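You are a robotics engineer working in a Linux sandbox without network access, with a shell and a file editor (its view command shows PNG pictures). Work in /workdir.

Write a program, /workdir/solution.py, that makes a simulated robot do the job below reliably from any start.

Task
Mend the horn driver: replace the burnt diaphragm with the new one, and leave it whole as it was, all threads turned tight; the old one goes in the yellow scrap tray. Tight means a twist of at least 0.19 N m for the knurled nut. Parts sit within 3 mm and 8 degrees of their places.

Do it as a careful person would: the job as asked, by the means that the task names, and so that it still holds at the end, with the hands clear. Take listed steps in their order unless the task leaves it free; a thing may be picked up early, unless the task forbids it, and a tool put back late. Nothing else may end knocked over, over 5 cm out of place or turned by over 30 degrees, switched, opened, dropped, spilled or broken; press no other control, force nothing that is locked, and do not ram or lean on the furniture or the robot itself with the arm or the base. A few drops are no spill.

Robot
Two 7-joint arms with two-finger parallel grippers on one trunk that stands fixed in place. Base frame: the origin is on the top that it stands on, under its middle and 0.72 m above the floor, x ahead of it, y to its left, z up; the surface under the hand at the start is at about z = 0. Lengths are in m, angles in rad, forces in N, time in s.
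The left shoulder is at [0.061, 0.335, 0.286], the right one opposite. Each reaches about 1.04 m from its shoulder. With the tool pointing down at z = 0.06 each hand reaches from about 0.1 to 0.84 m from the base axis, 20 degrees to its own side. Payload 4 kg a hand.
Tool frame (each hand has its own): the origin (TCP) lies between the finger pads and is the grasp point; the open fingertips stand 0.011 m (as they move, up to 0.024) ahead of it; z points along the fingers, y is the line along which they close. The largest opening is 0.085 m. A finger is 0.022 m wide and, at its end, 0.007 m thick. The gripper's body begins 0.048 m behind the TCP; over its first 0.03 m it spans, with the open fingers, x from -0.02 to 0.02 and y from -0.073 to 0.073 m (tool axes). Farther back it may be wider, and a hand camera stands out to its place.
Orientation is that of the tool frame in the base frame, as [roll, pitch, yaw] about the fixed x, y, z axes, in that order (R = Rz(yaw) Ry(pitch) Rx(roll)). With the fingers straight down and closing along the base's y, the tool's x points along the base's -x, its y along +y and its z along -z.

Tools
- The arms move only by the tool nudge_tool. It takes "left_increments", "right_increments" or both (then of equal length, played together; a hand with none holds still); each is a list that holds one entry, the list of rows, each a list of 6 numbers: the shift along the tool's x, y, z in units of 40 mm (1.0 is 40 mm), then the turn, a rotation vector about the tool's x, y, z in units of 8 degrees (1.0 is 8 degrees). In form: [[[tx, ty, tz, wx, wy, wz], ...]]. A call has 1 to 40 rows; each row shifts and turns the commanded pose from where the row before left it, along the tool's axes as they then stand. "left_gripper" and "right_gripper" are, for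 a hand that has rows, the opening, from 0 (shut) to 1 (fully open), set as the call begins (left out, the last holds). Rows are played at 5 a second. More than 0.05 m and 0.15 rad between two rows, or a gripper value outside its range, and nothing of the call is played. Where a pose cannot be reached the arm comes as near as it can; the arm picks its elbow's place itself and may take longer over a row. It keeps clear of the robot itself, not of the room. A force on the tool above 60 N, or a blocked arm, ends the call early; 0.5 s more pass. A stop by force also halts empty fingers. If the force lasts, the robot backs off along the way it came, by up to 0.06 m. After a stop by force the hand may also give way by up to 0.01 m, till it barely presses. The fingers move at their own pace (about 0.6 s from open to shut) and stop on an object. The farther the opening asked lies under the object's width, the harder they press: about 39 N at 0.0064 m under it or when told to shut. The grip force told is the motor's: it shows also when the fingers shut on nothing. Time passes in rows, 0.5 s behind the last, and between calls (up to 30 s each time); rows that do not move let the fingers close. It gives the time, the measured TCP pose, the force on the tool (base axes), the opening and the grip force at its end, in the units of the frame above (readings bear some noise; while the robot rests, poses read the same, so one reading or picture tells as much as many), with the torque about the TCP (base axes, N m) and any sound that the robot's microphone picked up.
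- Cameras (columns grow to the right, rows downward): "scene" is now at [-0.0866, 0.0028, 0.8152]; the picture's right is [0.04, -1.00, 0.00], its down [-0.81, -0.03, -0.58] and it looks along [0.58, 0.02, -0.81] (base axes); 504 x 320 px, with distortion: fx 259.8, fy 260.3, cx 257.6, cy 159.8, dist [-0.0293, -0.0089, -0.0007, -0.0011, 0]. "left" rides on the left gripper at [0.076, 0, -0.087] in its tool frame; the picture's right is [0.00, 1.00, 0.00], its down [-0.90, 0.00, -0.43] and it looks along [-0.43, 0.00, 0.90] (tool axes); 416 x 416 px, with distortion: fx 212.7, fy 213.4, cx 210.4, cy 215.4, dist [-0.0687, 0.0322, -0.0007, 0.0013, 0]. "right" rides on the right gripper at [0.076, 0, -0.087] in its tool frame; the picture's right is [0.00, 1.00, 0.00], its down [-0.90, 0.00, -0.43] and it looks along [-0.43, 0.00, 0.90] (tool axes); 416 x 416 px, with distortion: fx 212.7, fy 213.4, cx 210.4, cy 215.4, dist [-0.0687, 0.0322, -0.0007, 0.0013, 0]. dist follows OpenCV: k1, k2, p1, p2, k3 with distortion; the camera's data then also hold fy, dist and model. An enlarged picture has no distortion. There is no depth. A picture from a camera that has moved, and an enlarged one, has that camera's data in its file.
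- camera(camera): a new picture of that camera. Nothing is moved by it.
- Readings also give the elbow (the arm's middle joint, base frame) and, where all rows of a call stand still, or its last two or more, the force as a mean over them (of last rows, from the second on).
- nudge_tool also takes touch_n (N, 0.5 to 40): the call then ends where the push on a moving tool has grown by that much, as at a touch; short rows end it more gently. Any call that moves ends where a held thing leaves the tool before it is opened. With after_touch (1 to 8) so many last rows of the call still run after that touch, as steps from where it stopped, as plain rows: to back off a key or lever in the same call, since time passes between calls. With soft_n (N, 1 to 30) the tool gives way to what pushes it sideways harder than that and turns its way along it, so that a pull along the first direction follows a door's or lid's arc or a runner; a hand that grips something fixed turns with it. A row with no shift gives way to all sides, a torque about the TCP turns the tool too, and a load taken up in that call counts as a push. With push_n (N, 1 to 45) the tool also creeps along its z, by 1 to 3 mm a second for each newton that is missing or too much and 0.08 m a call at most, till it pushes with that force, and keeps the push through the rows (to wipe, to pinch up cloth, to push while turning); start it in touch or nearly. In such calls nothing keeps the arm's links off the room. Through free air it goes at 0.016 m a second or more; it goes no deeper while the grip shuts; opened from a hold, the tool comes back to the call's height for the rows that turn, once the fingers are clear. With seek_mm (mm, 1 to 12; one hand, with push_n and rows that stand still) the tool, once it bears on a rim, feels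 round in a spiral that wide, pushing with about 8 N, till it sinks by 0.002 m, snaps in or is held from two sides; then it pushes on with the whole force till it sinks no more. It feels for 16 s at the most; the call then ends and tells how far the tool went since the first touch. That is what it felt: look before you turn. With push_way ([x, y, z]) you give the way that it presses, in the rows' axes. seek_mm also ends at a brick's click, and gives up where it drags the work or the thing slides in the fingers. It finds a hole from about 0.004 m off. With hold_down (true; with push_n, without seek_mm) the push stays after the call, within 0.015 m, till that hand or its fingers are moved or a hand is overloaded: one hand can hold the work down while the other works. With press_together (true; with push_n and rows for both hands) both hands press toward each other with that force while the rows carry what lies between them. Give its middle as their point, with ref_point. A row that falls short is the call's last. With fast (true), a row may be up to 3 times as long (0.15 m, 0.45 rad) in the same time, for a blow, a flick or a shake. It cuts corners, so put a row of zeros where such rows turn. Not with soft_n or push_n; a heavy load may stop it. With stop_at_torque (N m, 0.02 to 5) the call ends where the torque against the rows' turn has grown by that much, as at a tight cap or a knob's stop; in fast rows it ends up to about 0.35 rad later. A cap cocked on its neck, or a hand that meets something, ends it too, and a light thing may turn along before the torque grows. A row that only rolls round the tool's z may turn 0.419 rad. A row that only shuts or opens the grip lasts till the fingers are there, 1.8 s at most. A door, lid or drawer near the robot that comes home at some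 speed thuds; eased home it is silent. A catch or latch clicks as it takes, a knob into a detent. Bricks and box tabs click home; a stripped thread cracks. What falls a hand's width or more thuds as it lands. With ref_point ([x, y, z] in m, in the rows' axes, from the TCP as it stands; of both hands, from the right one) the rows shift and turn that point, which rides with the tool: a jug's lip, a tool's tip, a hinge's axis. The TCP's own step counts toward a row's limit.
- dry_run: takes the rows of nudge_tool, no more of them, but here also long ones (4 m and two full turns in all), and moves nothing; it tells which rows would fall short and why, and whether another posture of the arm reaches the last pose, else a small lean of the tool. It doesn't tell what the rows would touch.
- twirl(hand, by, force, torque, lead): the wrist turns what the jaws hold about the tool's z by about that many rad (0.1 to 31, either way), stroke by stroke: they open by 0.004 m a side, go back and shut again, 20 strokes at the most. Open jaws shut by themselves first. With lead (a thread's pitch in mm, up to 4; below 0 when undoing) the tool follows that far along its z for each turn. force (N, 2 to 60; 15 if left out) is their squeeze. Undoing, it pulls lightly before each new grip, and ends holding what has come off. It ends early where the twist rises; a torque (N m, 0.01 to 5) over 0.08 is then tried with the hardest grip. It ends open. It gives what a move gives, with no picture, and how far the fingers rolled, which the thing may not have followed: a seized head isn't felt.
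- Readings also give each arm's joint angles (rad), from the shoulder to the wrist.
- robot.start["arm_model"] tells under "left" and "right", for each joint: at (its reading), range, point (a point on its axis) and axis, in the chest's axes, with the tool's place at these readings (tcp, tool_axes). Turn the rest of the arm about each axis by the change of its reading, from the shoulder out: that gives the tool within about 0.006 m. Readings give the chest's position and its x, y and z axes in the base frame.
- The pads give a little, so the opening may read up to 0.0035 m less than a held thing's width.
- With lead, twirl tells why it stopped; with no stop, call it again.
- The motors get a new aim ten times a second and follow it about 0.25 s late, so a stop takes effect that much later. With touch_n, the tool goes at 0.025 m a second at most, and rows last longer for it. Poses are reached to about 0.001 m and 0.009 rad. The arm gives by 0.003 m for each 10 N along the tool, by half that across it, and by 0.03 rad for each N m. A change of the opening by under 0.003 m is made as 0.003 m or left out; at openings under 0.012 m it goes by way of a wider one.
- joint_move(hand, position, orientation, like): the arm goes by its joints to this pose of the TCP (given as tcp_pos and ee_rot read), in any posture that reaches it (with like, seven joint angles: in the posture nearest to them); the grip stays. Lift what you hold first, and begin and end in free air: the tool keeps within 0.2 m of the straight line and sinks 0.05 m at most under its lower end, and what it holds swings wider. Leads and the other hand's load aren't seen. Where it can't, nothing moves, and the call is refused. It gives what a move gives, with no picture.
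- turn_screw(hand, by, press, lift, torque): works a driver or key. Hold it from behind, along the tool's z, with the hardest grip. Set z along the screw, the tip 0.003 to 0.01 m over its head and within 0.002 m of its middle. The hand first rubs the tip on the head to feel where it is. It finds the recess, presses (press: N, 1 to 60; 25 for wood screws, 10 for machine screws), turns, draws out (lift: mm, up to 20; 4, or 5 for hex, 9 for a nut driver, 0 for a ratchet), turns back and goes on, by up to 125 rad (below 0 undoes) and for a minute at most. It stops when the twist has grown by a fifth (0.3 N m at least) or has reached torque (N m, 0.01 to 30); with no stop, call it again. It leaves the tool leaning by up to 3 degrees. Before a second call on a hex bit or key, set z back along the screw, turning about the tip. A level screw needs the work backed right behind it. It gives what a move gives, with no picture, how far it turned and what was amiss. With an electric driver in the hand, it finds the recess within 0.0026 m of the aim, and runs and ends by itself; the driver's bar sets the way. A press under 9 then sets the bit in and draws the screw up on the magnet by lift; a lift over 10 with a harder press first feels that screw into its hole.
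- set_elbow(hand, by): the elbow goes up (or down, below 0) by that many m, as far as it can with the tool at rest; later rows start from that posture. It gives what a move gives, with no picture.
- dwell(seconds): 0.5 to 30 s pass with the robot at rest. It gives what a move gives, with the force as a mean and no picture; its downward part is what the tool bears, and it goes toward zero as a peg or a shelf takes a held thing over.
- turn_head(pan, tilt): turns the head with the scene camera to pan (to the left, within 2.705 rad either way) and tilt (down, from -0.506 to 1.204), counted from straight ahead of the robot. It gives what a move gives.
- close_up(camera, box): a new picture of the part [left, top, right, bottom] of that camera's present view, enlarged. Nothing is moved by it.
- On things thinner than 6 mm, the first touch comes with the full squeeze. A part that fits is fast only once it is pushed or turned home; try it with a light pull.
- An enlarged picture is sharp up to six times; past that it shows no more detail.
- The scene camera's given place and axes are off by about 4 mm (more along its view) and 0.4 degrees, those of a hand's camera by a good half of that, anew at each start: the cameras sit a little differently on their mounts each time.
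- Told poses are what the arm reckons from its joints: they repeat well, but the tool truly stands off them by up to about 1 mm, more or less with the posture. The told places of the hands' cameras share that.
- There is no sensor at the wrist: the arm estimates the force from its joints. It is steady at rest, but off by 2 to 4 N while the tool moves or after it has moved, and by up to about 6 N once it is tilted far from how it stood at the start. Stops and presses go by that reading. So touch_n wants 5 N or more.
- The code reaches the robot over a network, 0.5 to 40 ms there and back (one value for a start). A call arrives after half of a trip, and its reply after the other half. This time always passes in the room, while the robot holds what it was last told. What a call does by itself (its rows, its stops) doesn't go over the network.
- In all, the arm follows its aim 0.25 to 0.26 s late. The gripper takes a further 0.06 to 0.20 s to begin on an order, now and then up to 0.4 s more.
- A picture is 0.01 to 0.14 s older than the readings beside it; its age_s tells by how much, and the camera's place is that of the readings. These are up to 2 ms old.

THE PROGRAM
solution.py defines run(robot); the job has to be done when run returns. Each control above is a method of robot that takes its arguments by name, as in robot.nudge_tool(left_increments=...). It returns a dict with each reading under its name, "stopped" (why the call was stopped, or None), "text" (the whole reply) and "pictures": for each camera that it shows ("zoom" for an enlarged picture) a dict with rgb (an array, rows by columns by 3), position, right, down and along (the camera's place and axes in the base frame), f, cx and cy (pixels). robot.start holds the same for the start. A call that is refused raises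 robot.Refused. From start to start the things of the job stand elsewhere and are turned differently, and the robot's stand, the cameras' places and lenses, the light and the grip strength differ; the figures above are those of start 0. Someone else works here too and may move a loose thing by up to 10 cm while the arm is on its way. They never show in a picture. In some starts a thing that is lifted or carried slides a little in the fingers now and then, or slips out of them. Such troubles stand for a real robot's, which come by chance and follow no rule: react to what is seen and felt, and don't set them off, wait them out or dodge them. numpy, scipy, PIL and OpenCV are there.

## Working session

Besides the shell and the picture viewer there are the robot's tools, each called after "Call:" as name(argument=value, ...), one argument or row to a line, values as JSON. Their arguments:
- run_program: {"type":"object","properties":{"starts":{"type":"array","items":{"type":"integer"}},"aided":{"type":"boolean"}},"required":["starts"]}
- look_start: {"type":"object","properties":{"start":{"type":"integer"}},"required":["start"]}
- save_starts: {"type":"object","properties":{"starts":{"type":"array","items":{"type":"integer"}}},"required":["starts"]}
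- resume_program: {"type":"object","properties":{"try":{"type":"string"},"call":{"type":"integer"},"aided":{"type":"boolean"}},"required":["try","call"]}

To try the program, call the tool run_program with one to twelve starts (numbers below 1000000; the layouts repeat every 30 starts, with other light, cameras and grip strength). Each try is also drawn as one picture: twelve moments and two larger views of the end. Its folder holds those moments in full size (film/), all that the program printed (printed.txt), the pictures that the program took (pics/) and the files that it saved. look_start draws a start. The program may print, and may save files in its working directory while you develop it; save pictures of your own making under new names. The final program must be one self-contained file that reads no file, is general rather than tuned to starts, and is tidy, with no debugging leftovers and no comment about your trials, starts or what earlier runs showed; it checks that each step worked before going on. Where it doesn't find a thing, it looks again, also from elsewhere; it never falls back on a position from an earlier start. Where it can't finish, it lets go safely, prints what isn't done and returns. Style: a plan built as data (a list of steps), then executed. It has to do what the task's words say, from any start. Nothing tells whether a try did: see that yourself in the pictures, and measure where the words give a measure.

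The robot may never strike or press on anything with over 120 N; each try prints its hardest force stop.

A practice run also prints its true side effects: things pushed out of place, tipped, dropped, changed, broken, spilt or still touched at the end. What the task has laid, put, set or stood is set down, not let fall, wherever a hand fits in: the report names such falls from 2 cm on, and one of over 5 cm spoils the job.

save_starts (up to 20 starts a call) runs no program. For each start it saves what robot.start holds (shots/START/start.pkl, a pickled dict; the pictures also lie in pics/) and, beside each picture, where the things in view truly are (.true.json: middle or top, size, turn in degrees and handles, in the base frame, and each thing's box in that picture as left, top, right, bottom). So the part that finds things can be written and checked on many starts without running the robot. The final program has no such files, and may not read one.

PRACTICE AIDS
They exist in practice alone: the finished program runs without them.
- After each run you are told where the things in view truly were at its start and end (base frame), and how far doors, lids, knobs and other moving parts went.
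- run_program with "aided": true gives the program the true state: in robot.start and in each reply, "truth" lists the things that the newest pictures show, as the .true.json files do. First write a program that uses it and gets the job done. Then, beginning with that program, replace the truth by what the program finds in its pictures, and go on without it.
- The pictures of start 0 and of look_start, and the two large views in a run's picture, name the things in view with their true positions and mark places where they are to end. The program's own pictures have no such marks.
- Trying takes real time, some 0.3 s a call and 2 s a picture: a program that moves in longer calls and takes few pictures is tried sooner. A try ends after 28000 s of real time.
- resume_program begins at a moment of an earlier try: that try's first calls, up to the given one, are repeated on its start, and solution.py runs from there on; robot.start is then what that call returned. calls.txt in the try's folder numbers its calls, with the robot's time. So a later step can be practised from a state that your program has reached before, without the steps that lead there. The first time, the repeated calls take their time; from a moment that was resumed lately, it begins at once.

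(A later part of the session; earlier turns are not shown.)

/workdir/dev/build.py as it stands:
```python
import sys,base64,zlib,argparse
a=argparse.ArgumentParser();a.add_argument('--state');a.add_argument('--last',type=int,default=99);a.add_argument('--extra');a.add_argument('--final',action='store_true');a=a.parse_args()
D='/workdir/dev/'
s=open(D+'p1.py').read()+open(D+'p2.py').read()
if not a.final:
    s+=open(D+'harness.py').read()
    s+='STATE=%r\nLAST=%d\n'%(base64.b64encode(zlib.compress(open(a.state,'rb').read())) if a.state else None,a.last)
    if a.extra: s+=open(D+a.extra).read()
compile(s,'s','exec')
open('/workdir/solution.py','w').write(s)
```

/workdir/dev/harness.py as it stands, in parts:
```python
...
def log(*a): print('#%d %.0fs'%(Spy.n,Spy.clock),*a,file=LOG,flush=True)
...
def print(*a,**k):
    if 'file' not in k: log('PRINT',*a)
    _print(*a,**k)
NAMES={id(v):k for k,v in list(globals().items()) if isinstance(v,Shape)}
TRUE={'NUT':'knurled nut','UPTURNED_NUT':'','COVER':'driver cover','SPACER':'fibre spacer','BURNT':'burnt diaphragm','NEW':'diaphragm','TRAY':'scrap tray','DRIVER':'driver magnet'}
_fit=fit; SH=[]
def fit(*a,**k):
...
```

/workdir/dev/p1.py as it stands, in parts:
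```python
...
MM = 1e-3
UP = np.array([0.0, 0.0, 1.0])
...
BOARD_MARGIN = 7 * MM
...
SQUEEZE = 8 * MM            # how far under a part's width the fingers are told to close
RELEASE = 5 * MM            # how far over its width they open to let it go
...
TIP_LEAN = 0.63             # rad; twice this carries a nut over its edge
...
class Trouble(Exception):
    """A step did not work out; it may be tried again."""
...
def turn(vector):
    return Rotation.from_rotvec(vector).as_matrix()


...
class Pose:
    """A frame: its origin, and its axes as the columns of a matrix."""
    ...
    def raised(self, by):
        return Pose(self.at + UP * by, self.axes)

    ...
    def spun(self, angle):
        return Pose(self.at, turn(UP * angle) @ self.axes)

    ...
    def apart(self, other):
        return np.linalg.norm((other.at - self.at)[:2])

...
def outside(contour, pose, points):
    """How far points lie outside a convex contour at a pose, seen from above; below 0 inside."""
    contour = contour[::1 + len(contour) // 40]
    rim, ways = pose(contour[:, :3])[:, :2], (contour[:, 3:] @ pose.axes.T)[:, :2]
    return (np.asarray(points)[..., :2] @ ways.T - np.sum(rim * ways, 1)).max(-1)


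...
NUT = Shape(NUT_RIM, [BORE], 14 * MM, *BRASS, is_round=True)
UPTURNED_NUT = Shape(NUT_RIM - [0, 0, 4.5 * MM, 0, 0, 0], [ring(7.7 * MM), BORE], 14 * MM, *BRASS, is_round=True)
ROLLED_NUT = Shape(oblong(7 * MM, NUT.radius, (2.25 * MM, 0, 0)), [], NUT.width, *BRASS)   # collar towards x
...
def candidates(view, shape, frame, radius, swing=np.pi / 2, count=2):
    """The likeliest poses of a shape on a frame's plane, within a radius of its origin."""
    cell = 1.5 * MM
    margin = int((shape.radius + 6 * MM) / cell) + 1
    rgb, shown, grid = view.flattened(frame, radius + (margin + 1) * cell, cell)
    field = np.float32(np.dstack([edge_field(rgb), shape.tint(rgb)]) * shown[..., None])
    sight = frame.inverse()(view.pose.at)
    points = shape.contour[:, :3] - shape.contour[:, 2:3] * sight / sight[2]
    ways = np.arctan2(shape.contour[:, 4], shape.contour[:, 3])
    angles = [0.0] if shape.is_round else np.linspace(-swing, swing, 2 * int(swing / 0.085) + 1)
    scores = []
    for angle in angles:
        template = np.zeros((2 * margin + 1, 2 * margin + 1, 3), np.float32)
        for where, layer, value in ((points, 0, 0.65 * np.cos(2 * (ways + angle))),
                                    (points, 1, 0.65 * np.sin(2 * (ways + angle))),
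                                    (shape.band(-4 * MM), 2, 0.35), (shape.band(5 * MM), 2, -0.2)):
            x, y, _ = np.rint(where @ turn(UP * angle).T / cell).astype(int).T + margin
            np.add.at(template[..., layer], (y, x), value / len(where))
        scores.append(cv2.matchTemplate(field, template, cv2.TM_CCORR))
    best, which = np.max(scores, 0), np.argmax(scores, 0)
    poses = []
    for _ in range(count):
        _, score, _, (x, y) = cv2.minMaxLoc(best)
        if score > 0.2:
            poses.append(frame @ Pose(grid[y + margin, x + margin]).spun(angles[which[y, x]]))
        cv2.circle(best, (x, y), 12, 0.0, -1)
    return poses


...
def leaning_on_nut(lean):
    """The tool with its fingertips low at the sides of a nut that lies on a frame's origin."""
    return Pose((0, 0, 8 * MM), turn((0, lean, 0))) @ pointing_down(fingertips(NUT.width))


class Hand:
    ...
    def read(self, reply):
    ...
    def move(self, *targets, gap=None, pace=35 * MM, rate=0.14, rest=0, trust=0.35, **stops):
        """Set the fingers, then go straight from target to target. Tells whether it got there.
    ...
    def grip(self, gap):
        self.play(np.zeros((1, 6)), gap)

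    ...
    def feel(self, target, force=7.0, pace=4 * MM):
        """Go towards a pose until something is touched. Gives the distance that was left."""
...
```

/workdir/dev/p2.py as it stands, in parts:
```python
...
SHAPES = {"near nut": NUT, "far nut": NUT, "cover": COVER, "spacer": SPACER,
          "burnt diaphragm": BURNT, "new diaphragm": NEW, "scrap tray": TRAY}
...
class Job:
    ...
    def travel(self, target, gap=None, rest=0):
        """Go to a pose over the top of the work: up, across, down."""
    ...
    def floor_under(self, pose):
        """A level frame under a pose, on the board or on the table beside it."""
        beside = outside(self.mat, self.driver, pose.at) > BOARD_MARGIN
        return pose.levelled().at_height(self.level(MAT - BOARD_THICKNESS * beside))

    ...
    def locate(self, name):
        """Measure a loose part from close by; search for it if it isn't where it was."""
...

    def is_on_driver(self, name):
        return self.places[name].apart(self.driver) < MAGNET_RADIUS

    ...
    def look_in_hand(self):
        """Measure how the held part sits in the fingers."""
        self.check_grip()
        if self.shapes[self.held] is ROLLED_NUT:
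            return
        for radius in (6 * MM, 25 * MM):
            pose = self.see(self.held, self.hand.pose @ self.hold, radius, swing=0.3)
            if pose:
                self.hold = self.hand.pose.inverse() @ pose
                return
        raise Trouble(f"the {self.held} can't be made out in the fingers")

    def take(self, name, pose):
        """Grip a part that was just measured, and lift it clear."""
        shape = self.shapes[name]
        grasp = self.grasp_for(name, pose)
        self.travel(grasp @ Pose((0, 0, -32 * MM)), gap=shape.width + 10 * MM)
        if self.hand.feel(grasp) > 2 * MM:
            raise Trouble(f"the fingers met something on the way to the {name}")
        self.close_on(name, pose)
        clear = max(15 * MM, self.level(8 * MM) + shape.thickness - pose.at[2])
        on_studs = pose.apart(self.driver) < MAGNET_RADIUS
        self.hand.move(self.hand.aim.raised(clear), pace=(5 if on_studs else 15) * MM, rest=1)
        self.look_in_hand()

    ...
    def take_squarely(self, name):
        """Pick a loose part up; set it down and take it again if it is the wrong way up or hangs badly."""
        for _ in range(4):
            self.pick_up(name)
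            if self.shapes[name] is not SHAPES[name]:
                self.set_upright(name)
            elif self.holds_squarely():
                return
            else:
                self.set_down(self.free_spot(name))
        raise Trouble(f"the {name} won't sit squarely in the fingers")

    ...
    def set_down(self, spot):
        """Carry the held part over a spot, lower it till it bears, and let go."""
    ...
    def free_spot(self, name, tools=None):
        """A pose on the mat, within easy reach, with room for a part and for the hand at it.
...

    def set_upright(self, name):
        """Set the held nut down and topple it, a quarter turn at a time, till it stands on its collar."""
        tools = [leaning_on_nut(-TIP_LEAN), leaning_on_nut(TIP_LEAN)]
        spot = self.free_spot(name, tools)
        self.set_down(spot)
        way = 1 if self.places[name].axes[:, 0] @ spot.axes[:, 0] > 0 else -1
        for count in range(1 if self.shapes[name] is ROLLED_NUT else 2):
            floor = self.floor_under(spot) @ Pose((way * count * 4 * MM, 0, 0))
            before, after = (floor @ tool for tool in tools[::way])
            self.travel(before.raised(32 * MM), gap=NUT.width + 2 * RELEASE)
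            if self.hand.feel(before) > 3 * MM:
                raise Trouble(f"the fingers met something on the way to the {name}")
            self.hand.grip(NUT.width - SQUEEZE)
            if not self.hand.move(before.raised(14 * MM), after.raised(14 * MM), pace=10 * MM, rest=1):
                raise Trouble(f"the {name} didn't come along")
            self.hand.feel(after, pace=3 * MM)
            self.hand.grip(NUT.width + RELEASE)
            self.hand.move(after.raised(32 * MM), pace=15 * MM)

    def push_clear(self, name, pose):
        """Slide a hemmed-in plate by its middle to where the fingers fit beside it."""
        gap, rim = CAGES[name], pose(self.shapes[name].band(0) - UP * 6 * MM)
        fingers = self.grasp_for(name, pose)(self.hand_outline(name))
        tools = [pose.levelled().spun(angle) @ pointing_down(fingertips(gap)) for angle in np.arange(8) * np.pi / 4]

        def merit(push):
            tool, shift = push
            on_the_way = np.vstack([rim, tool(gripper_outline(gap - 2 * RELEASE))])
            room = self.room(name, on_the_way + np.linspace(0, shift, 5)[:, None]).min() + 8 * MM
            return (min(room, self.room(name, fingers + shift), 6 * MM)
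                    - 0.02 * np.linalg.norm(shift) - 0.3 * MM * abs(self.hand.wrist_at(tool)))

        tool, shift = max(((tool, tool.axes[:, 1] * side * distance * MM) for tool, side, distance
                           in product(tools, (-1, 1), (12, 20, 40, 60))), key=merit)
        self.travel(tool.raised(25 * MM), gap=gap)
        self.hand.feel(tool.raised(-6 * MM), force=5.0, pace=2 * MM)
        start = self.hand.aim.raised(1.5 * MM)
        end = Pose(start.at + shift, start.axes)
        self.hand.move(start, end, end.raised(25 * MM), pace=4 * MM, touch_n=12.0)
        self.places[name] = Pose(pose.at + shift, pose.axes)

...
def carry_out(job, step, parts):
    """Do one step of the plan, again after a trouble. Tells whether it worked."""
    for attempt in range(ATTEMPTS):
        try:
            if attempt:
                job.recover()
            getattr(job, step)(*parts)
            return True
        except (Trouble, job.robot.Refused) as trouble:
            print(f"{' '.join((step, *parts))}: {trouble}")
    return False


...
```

```bash
cd /workdir/dev; python3 - <<'E'
import re
p1=open('p1.py').read(); p2=open('p2.py').read()
def rep(s,a,b):
    assert s.count(a)==1,(s.count(a),a); return s.replace(a,b)
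p1=rep(p1,"""            x, y, _ = np.rint(where @ turn(UP * angle).T / cell).astype(int).T + margin
""","""            x, y, _ = np.rint(where @ turn(UP * angle).T / cell).clip(-margin, margin).astype(int).T + margin
""")
p2=rep(p2,"""        if self.shapes[self.held] is ROLLED_NUT:
            return
""","""        if not self.is_upright(self.held):
            return
""")
p2=rep(p2,"""    def is_on_driver(self, name):
""","""    def is_upright(self, name):
        return self.shapes[name] is SHAPES[name]

    def is_on_driver(self, name):
""")
p2=rep(p2,"""            if self.shapes[name] is not SHAPES[name]:
""","""            if not self.is_upright(name):
""")
p2=rep(p2,"""        self.travel(grasp @ Pose((0, 0, -32 * MM)), gap=shape.width + 10 * MM)
        if self.hand.feel(grasp) > 2 * MM:
""","""        on_mat = outside(self.mat, self.driver, pose.at) < BOARD_MARGIN
        self.travel(grasp @ Pose((0, 0, -32 * MM)), gap=shape.width + RELEASE * (1 + on_mat))
        if self.hand.feel(grasp) > 4 * MM:
""")
a=p2.index("    def set_upright"); b=p2.index("    def push_clear")
p2=p2[:a]+'''    def set_upright(self, name):
        """Set the held nut down where there is room, and topple it till it stands on its collar."""
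        tools = [leaning_on_nut(-TIP_LEAN), leaning_on_nut(TIP_LEAN)]
        spot = self.free_spot(name, tools)
        self.set_down(spot)
        for _ in range(2):
            floor = self.floor_under(self.locate(name))
            if self.shapes[name] is UPTURNED_NUT:
                floor = Pose(floor.at, spot.axes)
            heading = floor.axes[:, 0] @ spot.axes[:, 0]
            if self.is_upright(name) or floor.apart(spot) > 12 * MM or abs(heading) < 0.9:
                return
            floor = floor @ Pose((4.5 * MM, 0, 0)).spun(np.pi * (heading < 0))
            self.topple(name, *[floor @ tool for tool in (tools if heading > 0 else tools[::-1])])

    def topple(self, name, before, after):
        """Grip a nut with the hand leaning one way, and let it go with the hand leaning the other."""
        self.travel(before.raised(32 * MM), gap=NUT.width + 2 * RELEASE)
        if self.hand.feel(before) > 3 * MM:
            raise Trouble(f"the fingers met something on the way to the {name}")
        self.hand.grip(NUT.width - SQUEEZE)
        if not self.hand.move(before.raised(14 * MM), after.raised(14 * MM), pace=10 * MM, rest=1):
            raise Trouble(f"the {name} didn't come along")
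        self.hand.feel(after, pace=3 * MM)
        self.hand.grip(NUT.width + RELEASE)
        self.hand.move(after.raised(32 * MM), pace=15 * MM)

'''+p2[b:]
p2=rep(p2,"""        except (Trouble, job.robot.Refused) as trouble:
""","""        except Exception as trouble:
""")
open('p1.py','w').write(p1); open('p2.py','w').write(p2)
h=open('harness.py').read()
h=rep(h,"""    if 'file' not in k: log('PRINT',*a)
""","""    if 'file' not in k:
        log('PRINT',*a)
        import sys
        if sys.exc_info()[0] not in (None,Trouble): log('BUG',traceback.format_exc())
""")
open('harness.py','w').write(h)
E
python3 build.py --last 3 --extra x5.py
```

```text
(no output)
```

Call:
run_program(
  starts=[29,10,22,13,2,5],
  aided=true,
)

```text
start 29: the program ran to its end; ended at 748 s after 442 calls; force stops 0; side effects: none; picture: runs/021_start29/film.png
truly, at the start (base frame, m): diaphragm middle [0.248, 0.152, 0.019], turned -109.0 degrees; fibre spacer middle [0.23, -0.015, 0.064], turned -90.0 degrees; driver cover middle [0.23, -0.015, 0.081], turned -90.0 degrees; knurled nut middle [0.23, 0.028, 0.083], turned -90.0 degrees; knurled nut middle [0.23, -0.058, 0.083], turned -90.0 degrees; burnt diaphragm middle [0.23, -0.015, 0.059], turned -90.0 degrees; yellow scrap tray top [0.338, -0.14, 0.016], turned -90.0 degrees; driver leaflet middle [0.571, -0.031, 0.133], turned -94.0 degrees; scrap tray middle [0.338, -0.14, 0.024], turned -90.0 degrees; driver magnet middle [0.23, -0.015, 0.051], turned -90.0 degrees; driver job board middle [0.26, -0.015, 0.006], turned -90.0 degrees; yellow duster middle [0.401, -0.411, 0.017], its own corners [[0.402, -0.505, 0.001], [0.387, -0.399, 0.001], [0.468, -0.315, 0.001], [0.467, -0.492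, 0.001]], 30% lying open; teal t-shirt middle [0.462, 0.362, 0.026], its own corners (two of the hem, then the upper outer ends) [[0.568, 0.31, 0.002], [0.474, 0.405, 0.002], [0.471, 0.374, 0.006], [0.506, 0.273, 0.001]], the middle of its top edge [0.396, 0.377, 0.004], 22% lying open
truly, at the end (base frame, m): diaphragm middle [0.435, 0.053, 0.007], turned -89.0 degrees; fibre spacer middle [0.23, -0.015, 0.064], turned -90.0 degrees; driver cover middle [0.23, -0.015, 0.081], turned -90.0 degrees; knurled nut middle [0.23, 0.028, 0.083], turned -90.0 degrees; knurled nut middle [0.344, 0.147, 0.019], turned -76.0 degrees; burnt diaphragm middle [0.23, -0.015, 0.059], turned -90.0 degrees; yellow scrap tray top [0.338, -0.14, 0.016], turned -90.0 degrees; driver job board middle [0.26, -0.015, 0.006], turned -90.0 degrees; driver magnet middle [0.23, -0.015, 0.051], turned -90.0 degrees; teal t-shirt middle [0.462, 0.362, 0.026], its own corners (two of the hem, then the upper outer ends) [[0.568, 0.31, 0.002], [0.474, 0.405, 0.002], [0.471, 0.374, 0.006], [0.506, 0.273, 0.001]], the middle of its top edge [0.396, 0.377, 0.004], 22% lying open; driver leaflet middle [0.573, -0.032, 0.133], turned -94.0 degrees; scrap tray middle [0.338, -0.14, 0.024], turned -90.0 degrees
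fetch new diaphragm: the fingers met something on the way to the new diaphragm
fetch new diaphragm: the fingers met something on the way to the new diaphragm
fetch new diaphragm: the fingers met something on the way to the new diaphragm
fetch new diaphragm: the fingers met something on the way to the new diaphragm
fetch new diaphragm: the fingers met something on the way to the new diaphragm
take_squarely near nut: the near nut is not in the fingers
take_squarely near nut: the near nut can't be made out in the fingers
take_squarely near nut: the near nut is not in the fingers
take_squarely near nut: the near nut is not in the fingers
take_squarely near nut: the near nut is not in the fingers
take_squarely near nut: the near nut is not in the fingers
finished; real 1021

start 10: the program ran to its end; ended at 603 s after 366 calls; force stops 0; side effects: none; picture: runs/021_start10/film.png
truly, at the start (base frame, m): diaphragm middle [0.326, -0.04, 0.019], turned -175.0 degrees; fibre spacer middle [0.515, -0.07, 0.064], turned 0.0 degrees; driver cover middle [0.515, -0.07, 0.081], turned 0.0 degrees; knurled nut middle [0.472, -0.07, 0.083], turned 0.0 degrees; knurled nut middle [0.558, -0.07, 0.083], turned 0.0 degrees; burnt diaphragm middle [0.515, -0.07, 0.059], turned 0.0 degrees; yellow scrap tray top [0.64, 0.038, 0.016], turned 0.0 degrees; driver leaflet middle [0.542, 0.273, 0.133], turned -4.0 degrees; driver magnet middle [0.515, -0.07, 0.051], turned 0.0 degrees; driver job board middle [0.515, -0.04, 0.006], turned 0.0 degrees; teal t-shirt middle [0.138, 0.162, 0.026], its own corners (two of the hem, then the upper outer ends) [[0.19, 0.268, 0.002], [0.095, 0.174, 0.002], [0.126, 0.171, 0.006], [0.227, 0.206, 0.001]], the middle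 of its top edge [0.123, 0.096, 0.004], 22% lying open; scrap tray middle [0.64, 0.038, 0.024], turned 0.0 degrees
truly, at the end (base frame, m): diaphragm middle [0.351, -0.034, 0.019], turned -91.0 degrees; fibre spacer middle [0.515, -0.071, 0.064], turned 0.0 degrees; driver cover middle [0.515, -0.071, 0.081], turned 0.0 degrees; knurled nut middle [0.38, 0.175, 0.007], turned -127.0 degrees; knurled nut middle [0.558, -0.071, 0.083], turned 0.0 degrees; burnt diaphragm middle [0.515, -0.071, 0.059], turned 0.0 degrees; yellow scrap tray top [0.64, 0.038, 0.016], turned 0.0 degrees; scrap tray middle [0.64, 0.038, 0.024], turned 0.0 degrees; driver magnet middle [0.515, -0.071, 0.051], turned 0.0 degrees; driver job board middle [0.515, -0.04, 0.006], turned 0.0 degrees; driver leaflet middle [0.542, 0.273, 0.133], turned -4.0 degrees; yellow duster middle [0.911, 0.101, 0.017], its own corners [[1.005, 0.102, 0.001], [0.9, 0.087, 0.001], [0.815, 0.167, 0.001], [0.992, 0.166, 0.001]], 30% lying open
take_squarely near nut: the hand did not get where it was sent
take_squarely near nut: the hand did not get where it was sent
take_squarely near nut: the hand did not get where it was sent
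take_squarely near nut: the hand did not get where it was sent
take_squarely near nut: the hand did not get where it was sent
take_squarely near nut: the hand did not get where it was sent
take_squarely near nut: the hand did not get where it was sent
take_squarely near nut: the hand did not get where it was sent
take_squarely near nut: the near nut is not in the fingers
take_squarely near nut: the hand did not get where it was sent
take_squarely near nut: the hand did not get where it was sent
take_squarely near nut: the hand did not get where it was sent
take_squarely near nut: the hand did not get where it was sent
finished; real 851

start 22: the program ran to its end; ended at 634 s after 382 calls; force stops 0; side effects: none; picture: runs/021_start22/film.png
truly, at the start (base frame, m): diaphragm middle [0.402, 0.069, 0.019], turned 176.0 degrees; fibre spacer middle [0.515, -0.07, 0.064], turned 0.0 degrees; driver cover middle [0.515, -0.07, 0.081], turned 0.0 degrees; knurled nut middle [0.472, -0.07, 0.083], turned 0.0 degrees; knurled nut middle [0.558, -0.07, 0.083], turned 0.0 degrees; burnt diaphragm middle [0.515, -0.07, 0.059], turned 0.0 degrees; yellow scrap tray top [0.64, 0.038, 0.016], turned 0.0 degrees; driver leaflet middle [0.554, 0.279, 0.133], turned 2.0 degrees; driver magnet middle [0.515, -0.07, 0.051], turned 0.0 degrees; driver job board middle [0.515, -0.04, 0.006], turned 0.0 degrees; scrap tray middle [0.64, 0.038, 0.024], turned 0.0 degrees; teal t-shirt middle [0.138, 0.162, 0.026], its own corners (two of the hem, then the upper outer ends) [[0.19, 0.268, 0.002], [0.095, 0.174, 0.002], [0.126, 0.171, 0.006], [0.227, 0.206, 0.001]], the middle of its top edge [0.123, 0.096, 0.004], 22% lying open
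truly, at the end (base frame, m): diaphragm middle [0.355, -0.091, 0.019], turned -90.0 degrees; fibre spacer middle [0.515, -0.07, 0.064], turned 0.0 degrees; driver cover middle [0.515, -0.07, 0.081], turned 0.0 degrees; knurled nut middle [0.356, 0.049, 0.019], turned 16.0 degrees; knurled nut middle [0.558, -0.07, 0.083], turned 0.0 degrees; burnt diaphragm middle [0.515, -0.07, 0.059], turned 0.0 degrees; yellow scrap tray top [0.64, 0.038, 0.016], turned 0.0 degrees; driver job board middle [0.515, -0.04, 0.006], turned 0.0 degrees; driver magnet middle [0.515, -0.07, 0.051], turned 0.0 degrees; teal t-shirt middle [0.138, 0.162, 0.026], its own corners (two of the hem, then the upper outer ends) [[0.19, 0.268, 0.002], [0.095, 0.174, 0.002], [0.126, 0.171, 0.006], [0.227, 0.206, 0.001]], the middle of its top edge [0.123, 0.096, 0.004], 22% lying open; scrap tray middle [0.64, 0.038, 0.024], turned 0.0 degrees; driver leaflet middle [0.554, 0.279, 0.133], turned 2.0 degrees
take_squarely near nut: the near nut is not in the fingers
finished; real 897

start 13: the program ran to its end; ended at 528 s after 316 calls; force stops 0; side effects: hd diaphragm is still touched; picture: runs/021_start13/film.png
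truly, at the start (base frame, m): diaphragm middle [0.265, 0.168, 0.019], turned -122.0 degrees; fibre spacer middle [0.23, -0.015, 0.064], turned -90.0 degrees; driver cover middle [0.23, -0.015, 0.081], turned -90.0 degrees; knurled nut middle [0.23, 0.028, 0.083], turned -90.0 degrees; knurled nut middle [0.23, -0.058, 0.083], turned -90.0 degrees; burnt diaphragm middle [0.23, -0.015, 0.059], turned -90.0 degrees; yellow scrap tray top [0.338, -0.14, 0.016], turned -90.0 degrees; driver leaflet middle [0.557, -0.051, 0.133], turned -93.0 degrees; scrap tray middle [0.338, -0.14, 0.024], turned -90.0 degrees; driver magnet middle [0.23, -0.015, 0.051], turned -90.0 degrees; driver job board middle [0.26, -0.015, 0.006], turned -90.0 degrees; yellow duster middle [0.401, -0.411, 0.017], its own corners [[0.402, -0.505, 0.001], [0.387, -0.399, 0.001], [0.468, -0.315, 0.001], [0.467, -0.492, 0.001]], 30% lying open; teal t-shirt middle [0.462, 0.362, 0.026], its own corners (two of the hem, then the upper outer ends) [[0.568, 0.31, 0.002], [0.474, 0.405, 0.002], [0.471, 0.374, 0.006], [0.506, 0.273, 0.001]], the middle of its top edge [0.396, 0.377, 0.004], 22% lying open
truly, at the end (base frame, m): diaphragm middle [0.203, 0.147, 0.019], turned 179.0 degrees; fibre spacer middle [0.23, -0.015, 0.064], turned -90.0 degrees; driver cover middle [0.23, -0.015, 0.081], turned -90.0 degrees; knurled nut middle [0.23, 0.028, 0.083], turned -90.0 degrees; knurled nut middle [0.184, 0.117, 0.024], turned 18.0 degrees; burnt diaphragm middle [0.23, -0.015, 0.059], turned -90.0 degrees; yellow scrap tray top [0.338, -0.14, 0.016], turned -90.0 degrees; driver magnet middle [0.23, -0.015, 0.051], turned -90.0 degrees; driver job board middle [0.26, -0.015, 0.006], turned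 -90.0 degrees; scrap tray middle [0.338, -0.14, 0.024], turned -90.0 degrees; teal t-shirt middle [0.462, 0.362, 0.026], its own corners (two of the hem, then the upper outer ends) [[0.568, 0.31, 0.002], [0.474, 0.405, 0.002], [0.471, 0.374, 0.006], [0.506, 0.273, 0.001]], the middle of its top edge [0.396, 0.377, 0.004], 22% lying open; driver leaflet middle [0.563, -0.053, 0.133], turned -94.0 degrees
take_squarely near nut: the near nut is not in the fingers
take_squarely near nut: the fingers met something on the way to the near nut
take_squarely near nut: the fingers met something on the way to the near nut
take_squarely near nut: the fingers met something on the way to the near nut
take_squarely near nut: the fingers met something on the way to the near nut
take_squarely near nut: the fingers met something on the way to the near nut
finished; real 738

start 2: the program ran to its end; ended at 664 s after 390 calls; force stops 0; side effects: none; picture: runs/021_start2/film.png
truly, at the start (base frame, m): diaphragm middle [0.391, 0.073, 0.019], turned 97.0 degrees; fibre spacer middle [0.515, -0.07, 0.064], turned 0.0 degrees; driver cover middle [0.515, -0.07, 0.081], turned 0.0 degrees; knurled nut middle [0.472, -0.07, 0.083], turned 0.0 degrees; knurled nut middle [0.558, -0.07, 0.083], turned 0.0 degrees; burnt diaphragm middle [0.515, -0.07, 0.059], turned 0.0 degrees; yellow scrap tray top [0.64, 0.038, 0.016], turned 0.0 degrees; driver leaflet middle [0.526, 0.271, 0.133], turned -6.0 degrees; driver magnet middle [0.515, -0.07, 0.051], turned 0.0 degrees; driver job board middle [0.515, -0.04, 0.006], turned 0.0 degrees; scrap tray middle [0.64, 0.038, 0.024], turned 0.0 degrees; teal t-shirt middle [0.138, 0.162, 0.026], its own corners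 (two of the hem, then the upper outer ends) [[0.19, 0.268, 0.002], [0.095, 0.174, 0.002], [0.126, 0.171, 0.006], [0.227, 0.206, 0.001]], the middle of its top edge [0.123, 0.096, 0.004], 22% lying open
truly, at the end (base frame, m): diaphragm middle [0.425, 0.133, 0.007], turned 178.0 degrees; fibre spacer middle [0.515, -0.071, 0.064], turned 0.0 degrees; driver cover middle [0.515, -0.071, 0.081], turned 0.0 degrees; knurled nut middle [0.355, 0.046, 0.019], turned 75.0 degrees; knurled nut middle [0.558, -0.07, 0.083], turned 0.0 degrees; burnt diaphragm middle [0.515, -0.071, 0.059], turned 0.0 degrees; yellow scrap tray top [0.64, 0.038, 0.016], turned 0.0 degrees; driver job board middle [0.515, -0.04, 0.006], turned 0.0 degrees; driver magnet middle [0.515, -0.071, 0.051], turned 0.0 degrees; teal t-shirt middle [0.138, 0.162, 0.026], its own corners (two of the hem, then the upper outer ends) [[0.19, 0.268, 0.002], [0.095, 0.174, 0.002], [0.126, 0.171, 0.006], [0.227, 0.206, 0.001]], the middle of its top edge [0.123, 0.096, 0.004], 22% lying open; driver leaflet middle [0.526, 0.272, 0.133], turned -6.0 degrees; scrap tray middle [0.64, 0.038, 0.024], turned 0.0 degrees
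fetch new diaphragm: the fingers met something on the way to the new diaphragm
fetch new diaphragm: the fingers met something on the way to the new diaphragm
fetch new diaphragm: the fingers met something on the way to the new diaphragm
fetch new diaphragm: the fingers met something on the way to the new diaphragm
fetch new diaphragm: the fingers met something on the way to the new diaphragm
take_squarely near nut: the near nut is not in the fingers
finished; real 933

start 5: the program ran to its end; ended at 426 s after 259 calls; force stops 0; side effects: hd nut is still touched; picture: runs/021_start5/film.png
truly, at the start (base frame, m): diaphragm middle [0.401, -0.016, 0.019], turned 86.0 degrees; fibre spacer middle [0.515, -0.07, 0.064], turned 0.0 degrees; driver cover middle [0.515, -0.07, 0.081], turned 0.0 degrees; knurled nut middle [0.472, -0.07, 0.083], turned 0.0 degrees; knurled nut middle [0.558, -0.07, 0.083], turned 0.0 degrees; burnt diaphragm middle [0.515, -0.07, 0.059], turned 0.0 degrees; yellow scrap tray top [0.64, 0.038, 0.016], turned 0.0 degrees; driver leaflet middle [0.549, 0.268, 0.133], turned -6.0 degrees; driver magnet middle [0.515, -0.07, 0.051], turned 0.0 degrees; driver job board middle [0.515, -0.04, 0.006], turned 0.0 degrees; scrap tray middle [0.64, 0.038, 0.024], turned 0.0 degrees; teal t-shirt middle [0.138, 0.162, 0.026], its own corners (two of the hem, then the upper outer ends) [[0.19, 0.268, 0.002], [0.095, 0.174, 0.002], [0.126, 0.171, 0.006], [0.227, 0.206, 0.001]], the middle of its top edge [0.123, 0.096, 0.004], 22% lying open
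truly, at the end (base frame, m): diaphragm middle [0.355, -0.041, 0.019], turned -91.0 degrees; fibre spacer middle [0.515, -0.07, 0.064], turned 0.0 degrees; driver cover middle [0.515, -0.07, 0.081], turned 0.0 degrees; knurled nut middle [0.356, 0.047, 0.053], turned 44.0 degrees; knurled nut middle [0.558, -0.07, 0.083], turned 0.0 degrees; burnt diaphragm middle [0.515, -0.07, 0.059], turned 0.0 degrees; yellow scrap tray top [0.64, 0.038, 0.016], turned 0.0 degrees; driver job board middle [0.515, -0.04, 0.006], turned 0.0 degrees; driver magnet middle [0.515, -0.07, 0.051], turned 0.0 degrees; teal t-shirt middle [0.138, 0.162, 0.026], its own corners (two of the hem, then the upper outer ends) [[0.19, 0.268, 0.002], [0.095, 0.174, 0.002], [0.126, 0.171, 0.006], [0.227, 0.206, 0.001]], the middle of its top edge [0.123, 0.096, 0.004], 22% lying open; driver leaflet middle [0.549, 0.268, 0.133], turned -6.0 degrees; scrap tray middle [0.64, 0.038, 0.024], turned 0.0 degrees
hem new diaphragm edge: the new diaphragm is not in the fingers
                           ~~~~~^^^^^^^^^^^
  File "solution.py", line 1386, in extra
    _put(job,name)
    ~~~~^^^^^^^^^^
  File "solution.py", line 1363, in _put
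    def _put(job,name): job.set_down(job.free_spot(name))
                        ~~~~~~~~~~~~^^^^^^^^^^^^^^^^^^^^^
  File "solution.py", line 907, in set_down
    self.look_in_hand()
    ~~~~~~~~~~~~~~~~~^^
  File "solution.py", line 1314, in g
    r=f(s,*a,**k); log('  '+name,*[x for x in a if isinstance(x,(str,Pose))],'->',r,after(s)); return r
  File "solution.py", line 847, in look_in_hand
    raise Trouble(f"the {self.held} can't be made out in the fingers")
<run_path>.Trouble: the near nut can't be made out in the fingers
```

```bash
cd /workdir; for r in 29 10 22 13 2 5; do echo == $r; grep 'RESULT\|PRINT\|BUG' runs/021_start$r/log.txt | sed -e 's/(\[0.558, -0.07[0-9]*, 0.083\], 0.0, 0)//' -e 's/(\[0.23, -0.058, 0.083\], -90.0, 0)//' -e 's/(\[0.23, 0.028, 0.083\], -90.0, 0)//' -e 's/take_squarely near nut: //' | cut -c1-90; done
```

```text
== 29
#126 201s RESULT hem True
#135 222s PRINT fetch new diaphragm: the fingers met something on the way to the new diaph
#140 230s PRINT fetch new diaphragm: the fingers met something on the way to the new diaph
#145 239s PRINT fetch new diaphragm: the fingers met something on the way to the new diaph
#150 248s PRINT fetch new diaphragm: the fingers met something on the way to the new diaph
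#155 256s PRINT fetch new diaphragm: the fingers met something on the way to the new diaph
#155 256s RESULT fetch False
#162 268s RESULT nut True [, ([0.343, 0.147, 0.105], 3.0, 0)]
#168 278s RESULT dropped [, ([0.225, 0.076, 0.019], 43.0, 180)]
#180 294s PRINT the near nut is not in the fingers
#218 364s PRINT the near nut can't be made out in the fingers
#231 385s RESULT nut True [, ([0.345, 0.147, 0.104], 40.0, 0)]
#237 396s RESULT dropped [, ([0.212, 0.136, 0.019], 56.0, 0)]
#242 404s PRINT the near nut is not in the fingers
#255 422s RESULT nut True [, ([0.163, 0.078, 0.104], 55.0, 0)]
#261 431s RESULT dropped [, ([0.36, 0.073, 0.019], 50.0, 180)]
#324 545s RESULT nut True [, ([0.349, -0.013, 0.104], -39.0, 7)]
#330 554s RESULT dropped [, ([0.196, 0.14, 0.019], -131.0, 180)]
#343 572s PRINT the near nut is not in the fingers
#373 628s RESULT nut True [, ([0.353, 0.011, 0.105], 74.0, 0)]
#379 637s RESULT dropped [, ([0.251, 0.105, 0.019], 154.0, 180)]
#391 653s PRINT the near nut is not in the fingers
#428 724s PRINT the near nut is not in the fingers
#436 736s RESULT nut True [, ([0.353, 0.003, 0.105], -133.0, 0)]
#442 748s PRINT finished; real 1021
== 10
#135 215s RESULT hem True
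#153 251s RESULT fetch True
#160 264s RESULT nut True [([0.352, 0.054, 0.104], 34.0, 0), ]
#166 273s RESULT dropped [([0.413, -0.064, 0.019], 12.0, 180), ]
#201 345s PRINT the hand did not get where it was sent
#203 348s PRINT the hand did not get where it was sent
#205 351s PRINT the hand did not get where it was sent
#207 354s PRINT the hand did not get where it was sent
#215 364s RESULT nut True [([0.391, 0.052, 0.1], 78.0, 2), ]
#221 374s RESULT dropped [([0.36, -0.063, 0.027], 87.0, 0), ]
#228 385s RESULT nut True [([0.36, -0.064, 0.106], 87.0, 0), ]
#234 394s RESULT dropped [([0.409, -0.058, 0.019], 55.0, 180), ]
#270 465s PRINT the hand did not get where it was sent
#272 468s PRINT the hand did not get where it was sent
#274 471s PRINT the hand did not get where it was sent
#276 474s PRINT the hand did not get where it was sent
#284 486s RESULT nut True [([0.392, 0.054, 0.1], 25.0, 2), ]
#290 495s RESULT dropped [([0.387, -0.172, 0.019], -27.0, 180), ]
#331 576s PRINT the near nut is not in the fingers
#360 597s PRINT the hand did not get where it was sent
#362 599s PRINT the hand did not get where it was sent
#364 601s PRINT the hand did not get where it was sent
#366 603s PRINT the hand did not get where it was sent
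#366 603s RESULT nut False [([0.38, 0.175, 0.007], -127.0, 180), ]
#366 603s PRINT finished; real 851
== 22
#133 208s RESULT hem True
#151 247s RESULT fetch True
#158 258s RESULT nut True [([0.355, 0.017, 0.104], 78.0, 0), ]
#164 266s RESULT dropped [([0.363, -0.008, 0.019], -106.0, 180), ]
#206 342s RESULT nut True [([0.393, 0.013, 0.104], 45.0, 0), ]
#212 351s RESULT dropped [([0.37, 0.015, 0.019], 36.0, 0), ]
#219 361s RESULT nut True [([0.37, 0.015, 0.104], 36.0, 0), ]
#225 369s RESULT dropped [([0.346, 0.029, 0.019], 103.0, 180), ]
#280 463s PRINT the near nut is not in the fingers
#288 475s RESULT nut True [([0.355, 0.047, 0.103], 137.0, 0), ]
#294 483s RESULT dropped [([0.364, -0.002, 0.025], 107.0, 90), ]
#329 541s RESULT nut True [([0.392, 0.008, 0.104], 179.0, 0), ]
#335 549s RESULT dropped [([0.4, -0.068, 0.019], 159.0, 180), ]
#376 623s RESULT nut True [([0.396, 0.009, 0.103], 61.0, 0), ]
#382 634s PRINT finished; real 897
== 13
#126 203s RESULT hem True
#144 239s RESULT fetch True
#151 252s RESULT nut True [, ([0.345, 0.147, 0.104], 3.0, 0)]
#157 262s RESULT dropped [, ([0.321, 0.149, 0.019], -83.0, 180)]
#192 321s RESULT nut True [, ([0.353, 0.012, 0.104], 148.0, 0)]
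#198 330s RESULT dropped [, ([0.274, 0.101, 0.019], 135.0, 0)]
#205 341s RESULT nut True [, ([0.274, 0.101, 0.101], 136.0, 0)]
#211 350s RESULT dropped [, ([0.27, 0.154, 0.023], 5.0, 158)]
#218 361s PRINT the near nut is not in the fingers
#268 452s RESULT nut True [, ([0.345, 0.147, 0.104], 14.0, 1)]
#274 463s RESULT dropped [, ([0.307, 0.119, 0.019], 18.0, 0)]
#281 473s RESULT nut True [, ([0.307, 0.118, 0.104], 18.0, 0)]
#287 482s RESULT dropped [, ([0.184, 0.117, 0.024], 17.0, 153)]
#296 495s PRINT the fingers met something on the way to the near nut
#301 503s PRINT the fingers met something on the way to the near nut
#306 511s PRINT the fingers met something on the way to the near nut
#311 519s PRINT the fingers met something on the way to the near nut
#316 528s PRINT the fingers met something on the way to the near nut
#316 528s RESULT nut False [, ([0.184, 0.117, 0.024], 18.0, 153)]
#316 528s PRINT finished; real 738
== 2
#133 210s RESULT hem True
#142 231s PRINT fetch new diaphragm: the fingers met something on the way to the new diaph
#147 239s PRINT fetch new diaphragm: the fingers met something on the way to the new diaph
#152 248s PRINT fetch new diaphragm: the fingers met something on the way to the new diaph
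#157 256s PRINT fetch new diaphragm: the fingers met something on the way to the new diaph
#162 265s PRINT fetch new diaphragm: the fingers met something on the way to the new diaph
#162 265s RESULT fetch False
#169 276s RESULT nut True [([0.355, 0.004, 0.103], 77.0, 0), ]
#175 284s RESULT dropped [([0.427, -0.02, 0.019], -69.0, 180), ]
#217 363s PRINT the near nut is not in the fingers
#247 421s RESULT nut True [([0.392, 0.005, 0.104], 0.0, 0), ]
#253 432s RESULT dropped [([0.399, 0.015, 0.019], 3.0, 0), ]
#260 443s RESULT nut True [([0.4, 0.015, 0.104], 2.0, 1), ]
#266 452s RESULT dropped [([0.351, -0.01, 0.019], -6.0, 0), ]
#273 462s RESULT nut True [([0.351, -0.01, 0.105], -6.0, 0), ]
#279 471s RESULT dropped [([0.401, -0.063, 0.019], 168.0, 180), ]
#321 546s RESULT nut True [([0.394, 0.01, 0.103], 89.0, 0), ]
#327 555s RESULT dropped [([0.315, -0.114, 0.019], 148.0, 180), ]
#384 654s RESULT nut True [([0.354, 0.047, 0.103], 74.0, 0), ]
#390 664s PRINT finished; real 933
== 5
#113 181s PRINT hem new diaphragm edge: the new diaphragm is not in the fingers
#138 224s RESULT hem True
#156 260s RESULT fetch True
#163 272s RESULT nut True [([0.357, 0.047, 0.104], 24.0, 0), ]
#169 283s RESULT dropped [([0.362, -0.06, 0.029], 28.0, 22), ]
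#176 294s RESULT nut True [([0.362, -0.059, 0.107], 27.0, 21), ]
#182 302s RESULT dropped [([0.429, -0.073, 0.019], 21.0, 0), ]
#189 312s RESULT nut True [([0.429, -0.073, 0.105], 21.0, 0), ]
#195 320s RESULT dropped [([0.442, -0.106, 0.025], -70.0, 90), ]
#230 382s RESULT nut True [([0.416, 0.058, 0.104], -13.0, 0), ]
#236 391s RESULT dropped [([0.347, -0.067, 0.027], -3.0, 0), ]
#243 401s RESULT nut True [([0.347, -0.067, 0.106], -3.0, 0), ]
#249 409s RESULT dropped [([0.403, -0.13, 0.019], 130.0, 180), ]
#256 420s RESULT nut True [([0.403, -0.131, 0.106], 130.0, 180), ]
#259 426s PRINT                            ~~~~~^^^^^^^^^^^
```

```bash
cd /workdir; awk '{n=substr($1,2)+0; if(n>=183&&n<=211)print}' runs/021_start10/log.txt | grep -v '  feel\|measure\|rolled' | sed -e 's/  */ /g' | cut -c1-230
```

```text
#183 305s play 6 85.0 {'fast': True} True (378.8 38.1 108.2 y13.9 t0.1,0.1) gap85.3 [ 0.4 -0.8 2. ] [ 0.01 0.14 -0.05] F0.0 q7 -0.61 [ 0.23 -0.14 0.63]
#185 310s play 15 35.9 {'fast': True} True (410.6 38.0 70.5 y134.0 t-23.8,24.2) gap35.6 [ 1.4 -1.1 1.3] [0.08 0.12 0.05] F0.1 q7 1.51 [ 0.44 -0.36 0.46]
#186 312s play 8 None {'touch_n': 7.0} True (410.8 37.5 38.5 y134.2 t-23.4,24.1) gap35.6 [ 0.2 -0.6 2.8] [-0.14 -0.24 0.07] F0.0 q7 1.52 [ 0.45 -0.36 0.44]
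#187 313s play 1 17.9 True (410.9 37.5 38.6 y134.2 t-23.4,24.2) gap26.0 [ 0.5 -0.9 3.2] [-0.11 -0.29 -0.02] F47.1 q7 1.52 [ 0.45 -0.36 0.44]
#188 316s play 13 None True (391.4 57.4 53.1 y134.2 t23.6,-24.3) gap26.0 [ 0.4 -1.1 0.5] [-0.16 -0.17 0.16] F46.7 q7 0.60 [ 0.25 -0.04 0.52]
#189 318s ! ['stopped in row 5 (right hand): the force on the tool changed by as much as was asked; the commanded pose now l']
#189 318s play 5 None {'touch_n': 7.0} False (391.8 57.7 41.9 y134.0 t23.8,-24.6) gap25.6 [-0.6 -2. 2.9] [ 0.12 -0.3 0.17] F47.0 stopped in row 5 (right hand): the force on the tool changed by as muc q7 0.58 [ 0.25 -0.03 0.51]
#190 319s play 1 30.9 True (391.6 57.8 41.7 y134.0 t23.3,-24.1) gap30.8 [-0.7 -1.8 2.3] [ 0.07 -0.21 0.25] F0.0 q7 0.59 [ 0.25 -0.03 0.52]
#191 320s play 2 None True (391.5 57.2 71.3 y134.1 t23.4,-24.2) gap30.4 [ 0.6 -0.9 0.7] [-0.08 -0.12 -0.11] F0.0 q7 0.62 [ 0.25 -0.04 0.53]
#192 324s play 16 85.0 {'fast': True} True (380.1 36.1 108.2 y19.0 t0.0,-0.1) gap84.8 [-1. -0.4 2.5] [-0.09 -0.28 0.11] F0.1 q7 -0.61 [ 0.25 -0.16 0.62]
#194 330s play 14 35.9 {'fast': True} True (401.6 37.3 72.0 y127.4 t-20.4,26.9) gap36.0 [1.2 0.1 1.1] [-0.16 0.06 0.09] F0.1 q7 1.27 [ 0.44 -0.39 0.44]
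#195 332s play 9 None {'touch_n': 7.0} True (402.1 37.3 39.9 y127.4 t-20.4,26.9) gap36.0 [ 0.5 -1.3 3. ] [-0.01 -0.11 0.05] F0.0 q7 1.28 [ 0.45 -0.39 0.42]
#196 334s play 1 17.9 True (402.1 37.2 39.9 y127.4 t-20.4,26.9) gap25.2 [ 0.6 -1.7 3.2] [ 0.01 -0.12 0.05] F46.9 q7 1.28 [ 0.45 -0.39 0.42]
#197 336s play 12 None True (385.2 60.1 54.4 y127.4 t20.7,-26.9) gap25.2 [ 0.4 -1.5 0.9] [ 0.11 -0.06 -0.08] F46.7 q7 0.51 [ 0.27 -0.04 0.5 ]
#198 338s play 5 None {'touch_n': 7.0} True (384.8 59.8 39.0 y126.8 t20.3,-27.1) gap25.2 [-0.4 -1. 2.2] [-0.04 -0.22 0.04] F46.8 q7 0.49 [ 0.28 -0.03 0.49]
#199 339s play 1 30.9 True (384.6 59.8 39.9 y126.8 t20.3,-27.1) gap31.2 [-0.2 -2. 1.9] [ 0.1 -0.12 0.2 ] F0.0 q7 0.49 [ 0.28 -0.03 0.49]
#200 341s play 3 None True (384.5 60.0 70.8 y126.8 t20.3,-27.1) gap31.2 [-0.1 -1. 1.3] [ 0. -0.1 -0.05] F0.0 q7 0.53 [ 0.27 -0.04 0.51]
#200 341s set_upright near nut -> None 
#201 345s play 20 85.0 {'fast': True} True (384.6 62.6 136.2 y51.5 t-9.6,-37.1) gap85.3 [ 2. -1.1 0.4] [-0.04 0.04 -0.29] F0.1 q7 0.10 [0.26 0.01 0.43]
#201 345s PRINT take_squarely near nut: the hand did not get where it was sent
#202 346s play 3 90.3 True (384.3 62.6 138.0 y51.5 t-9.6,-37.1) gap85.3 [ 2. -1. 0.] [-0.08 -0.01 -0.44] F0.0 q7 0.13 [0.25 0.01 0.43]
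#203 348s play 9 85.0 {'fast': True} True (372.7 53.8 103.8 y-9.9 t-14.4,-13.6) gap85.3 [ 2.1 -0.4 -0.1] [ 0.02 0.26 -0.17] F0.1 q7 -0.76 [ 0.22 -0.03 0.54]
#203 348s PRINT take_squarely near nut: the hand did not get where it was sent
#204 349s play 3 90.3 True (378.8 58.1 132.2 y-9.9 t-14.2,-13.6) gap85.3 [ 1.1 -0.9 -0.8] [-0.02 0.04 -0.04] F0.2 q7 -0.77 [ 0.22 -0.04 0.54]
#205 351s play 6 85.0 {'fast': True} True (375.8 60.6 104.1 y-34.2 t-7.7,-4.2) gap85.3 [ 1.3 -1.2 2.2] [ 0.09 0.12 -0.05] F0.0 q7 -1.09 [ 0.18 -0.05 0.57]
#205 351s PRINT take_squarely near nut: the hand did not get where it was sent
#206 352s play 3 90.3 True (378.2 62.3 134.5 y-34.2 t-7.5,-4.2) gap85.3 [ 0.6 -0.7 0.2] [ 0.1 -0.05 -0.21] F0.0 q7 -1.11 [ 0.18 -0.06 0.58]
#207 354s play 5 85.0 {'fast': True} True (378.5 63.2 105.1 y-45.0 t-3.4,-1.3) gap85.3 [ 0.7 -1.2 1.8] [-0.01 0.01 0.02] F0.1 q7 -1.25 [ 0.16 -0.05 0.59]
#207 354s PRINT take_squarely near nut: the hand did not get where it was sent
#208 355s play 3 90.3 True (379.5 63.5 134.7 y-45.0 t-3.4,-1.3) gap85.3 [ 1.1 -0.4 -0.3] [-0.09 0.12 -0.15] F0.0 q7 -1.27 [ 0.16 -0.07 0.6 ]
#209 356s play 3 85.0 {'fast': True} True (379.5 63.8 105.5 y-49.6 t-1.5,-0.5) gap85.3 [ 0.2 -1. 1.1] [-0.03 -0.05 -0.05] F0.0 q7 -1.31 [ 0.15 -0.05 0.59]
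#211 359s play 8 35.9 {'fast': True} True (389.8 51.6 75.7 y3.5 t-1.0,-0.7) gap35.6 [ 0.2 -0.6 1.2] [-0.07 -0.11 0.02] F0.1 q7 -0.62 [ 0.22 -0.1 0.6 ]
```

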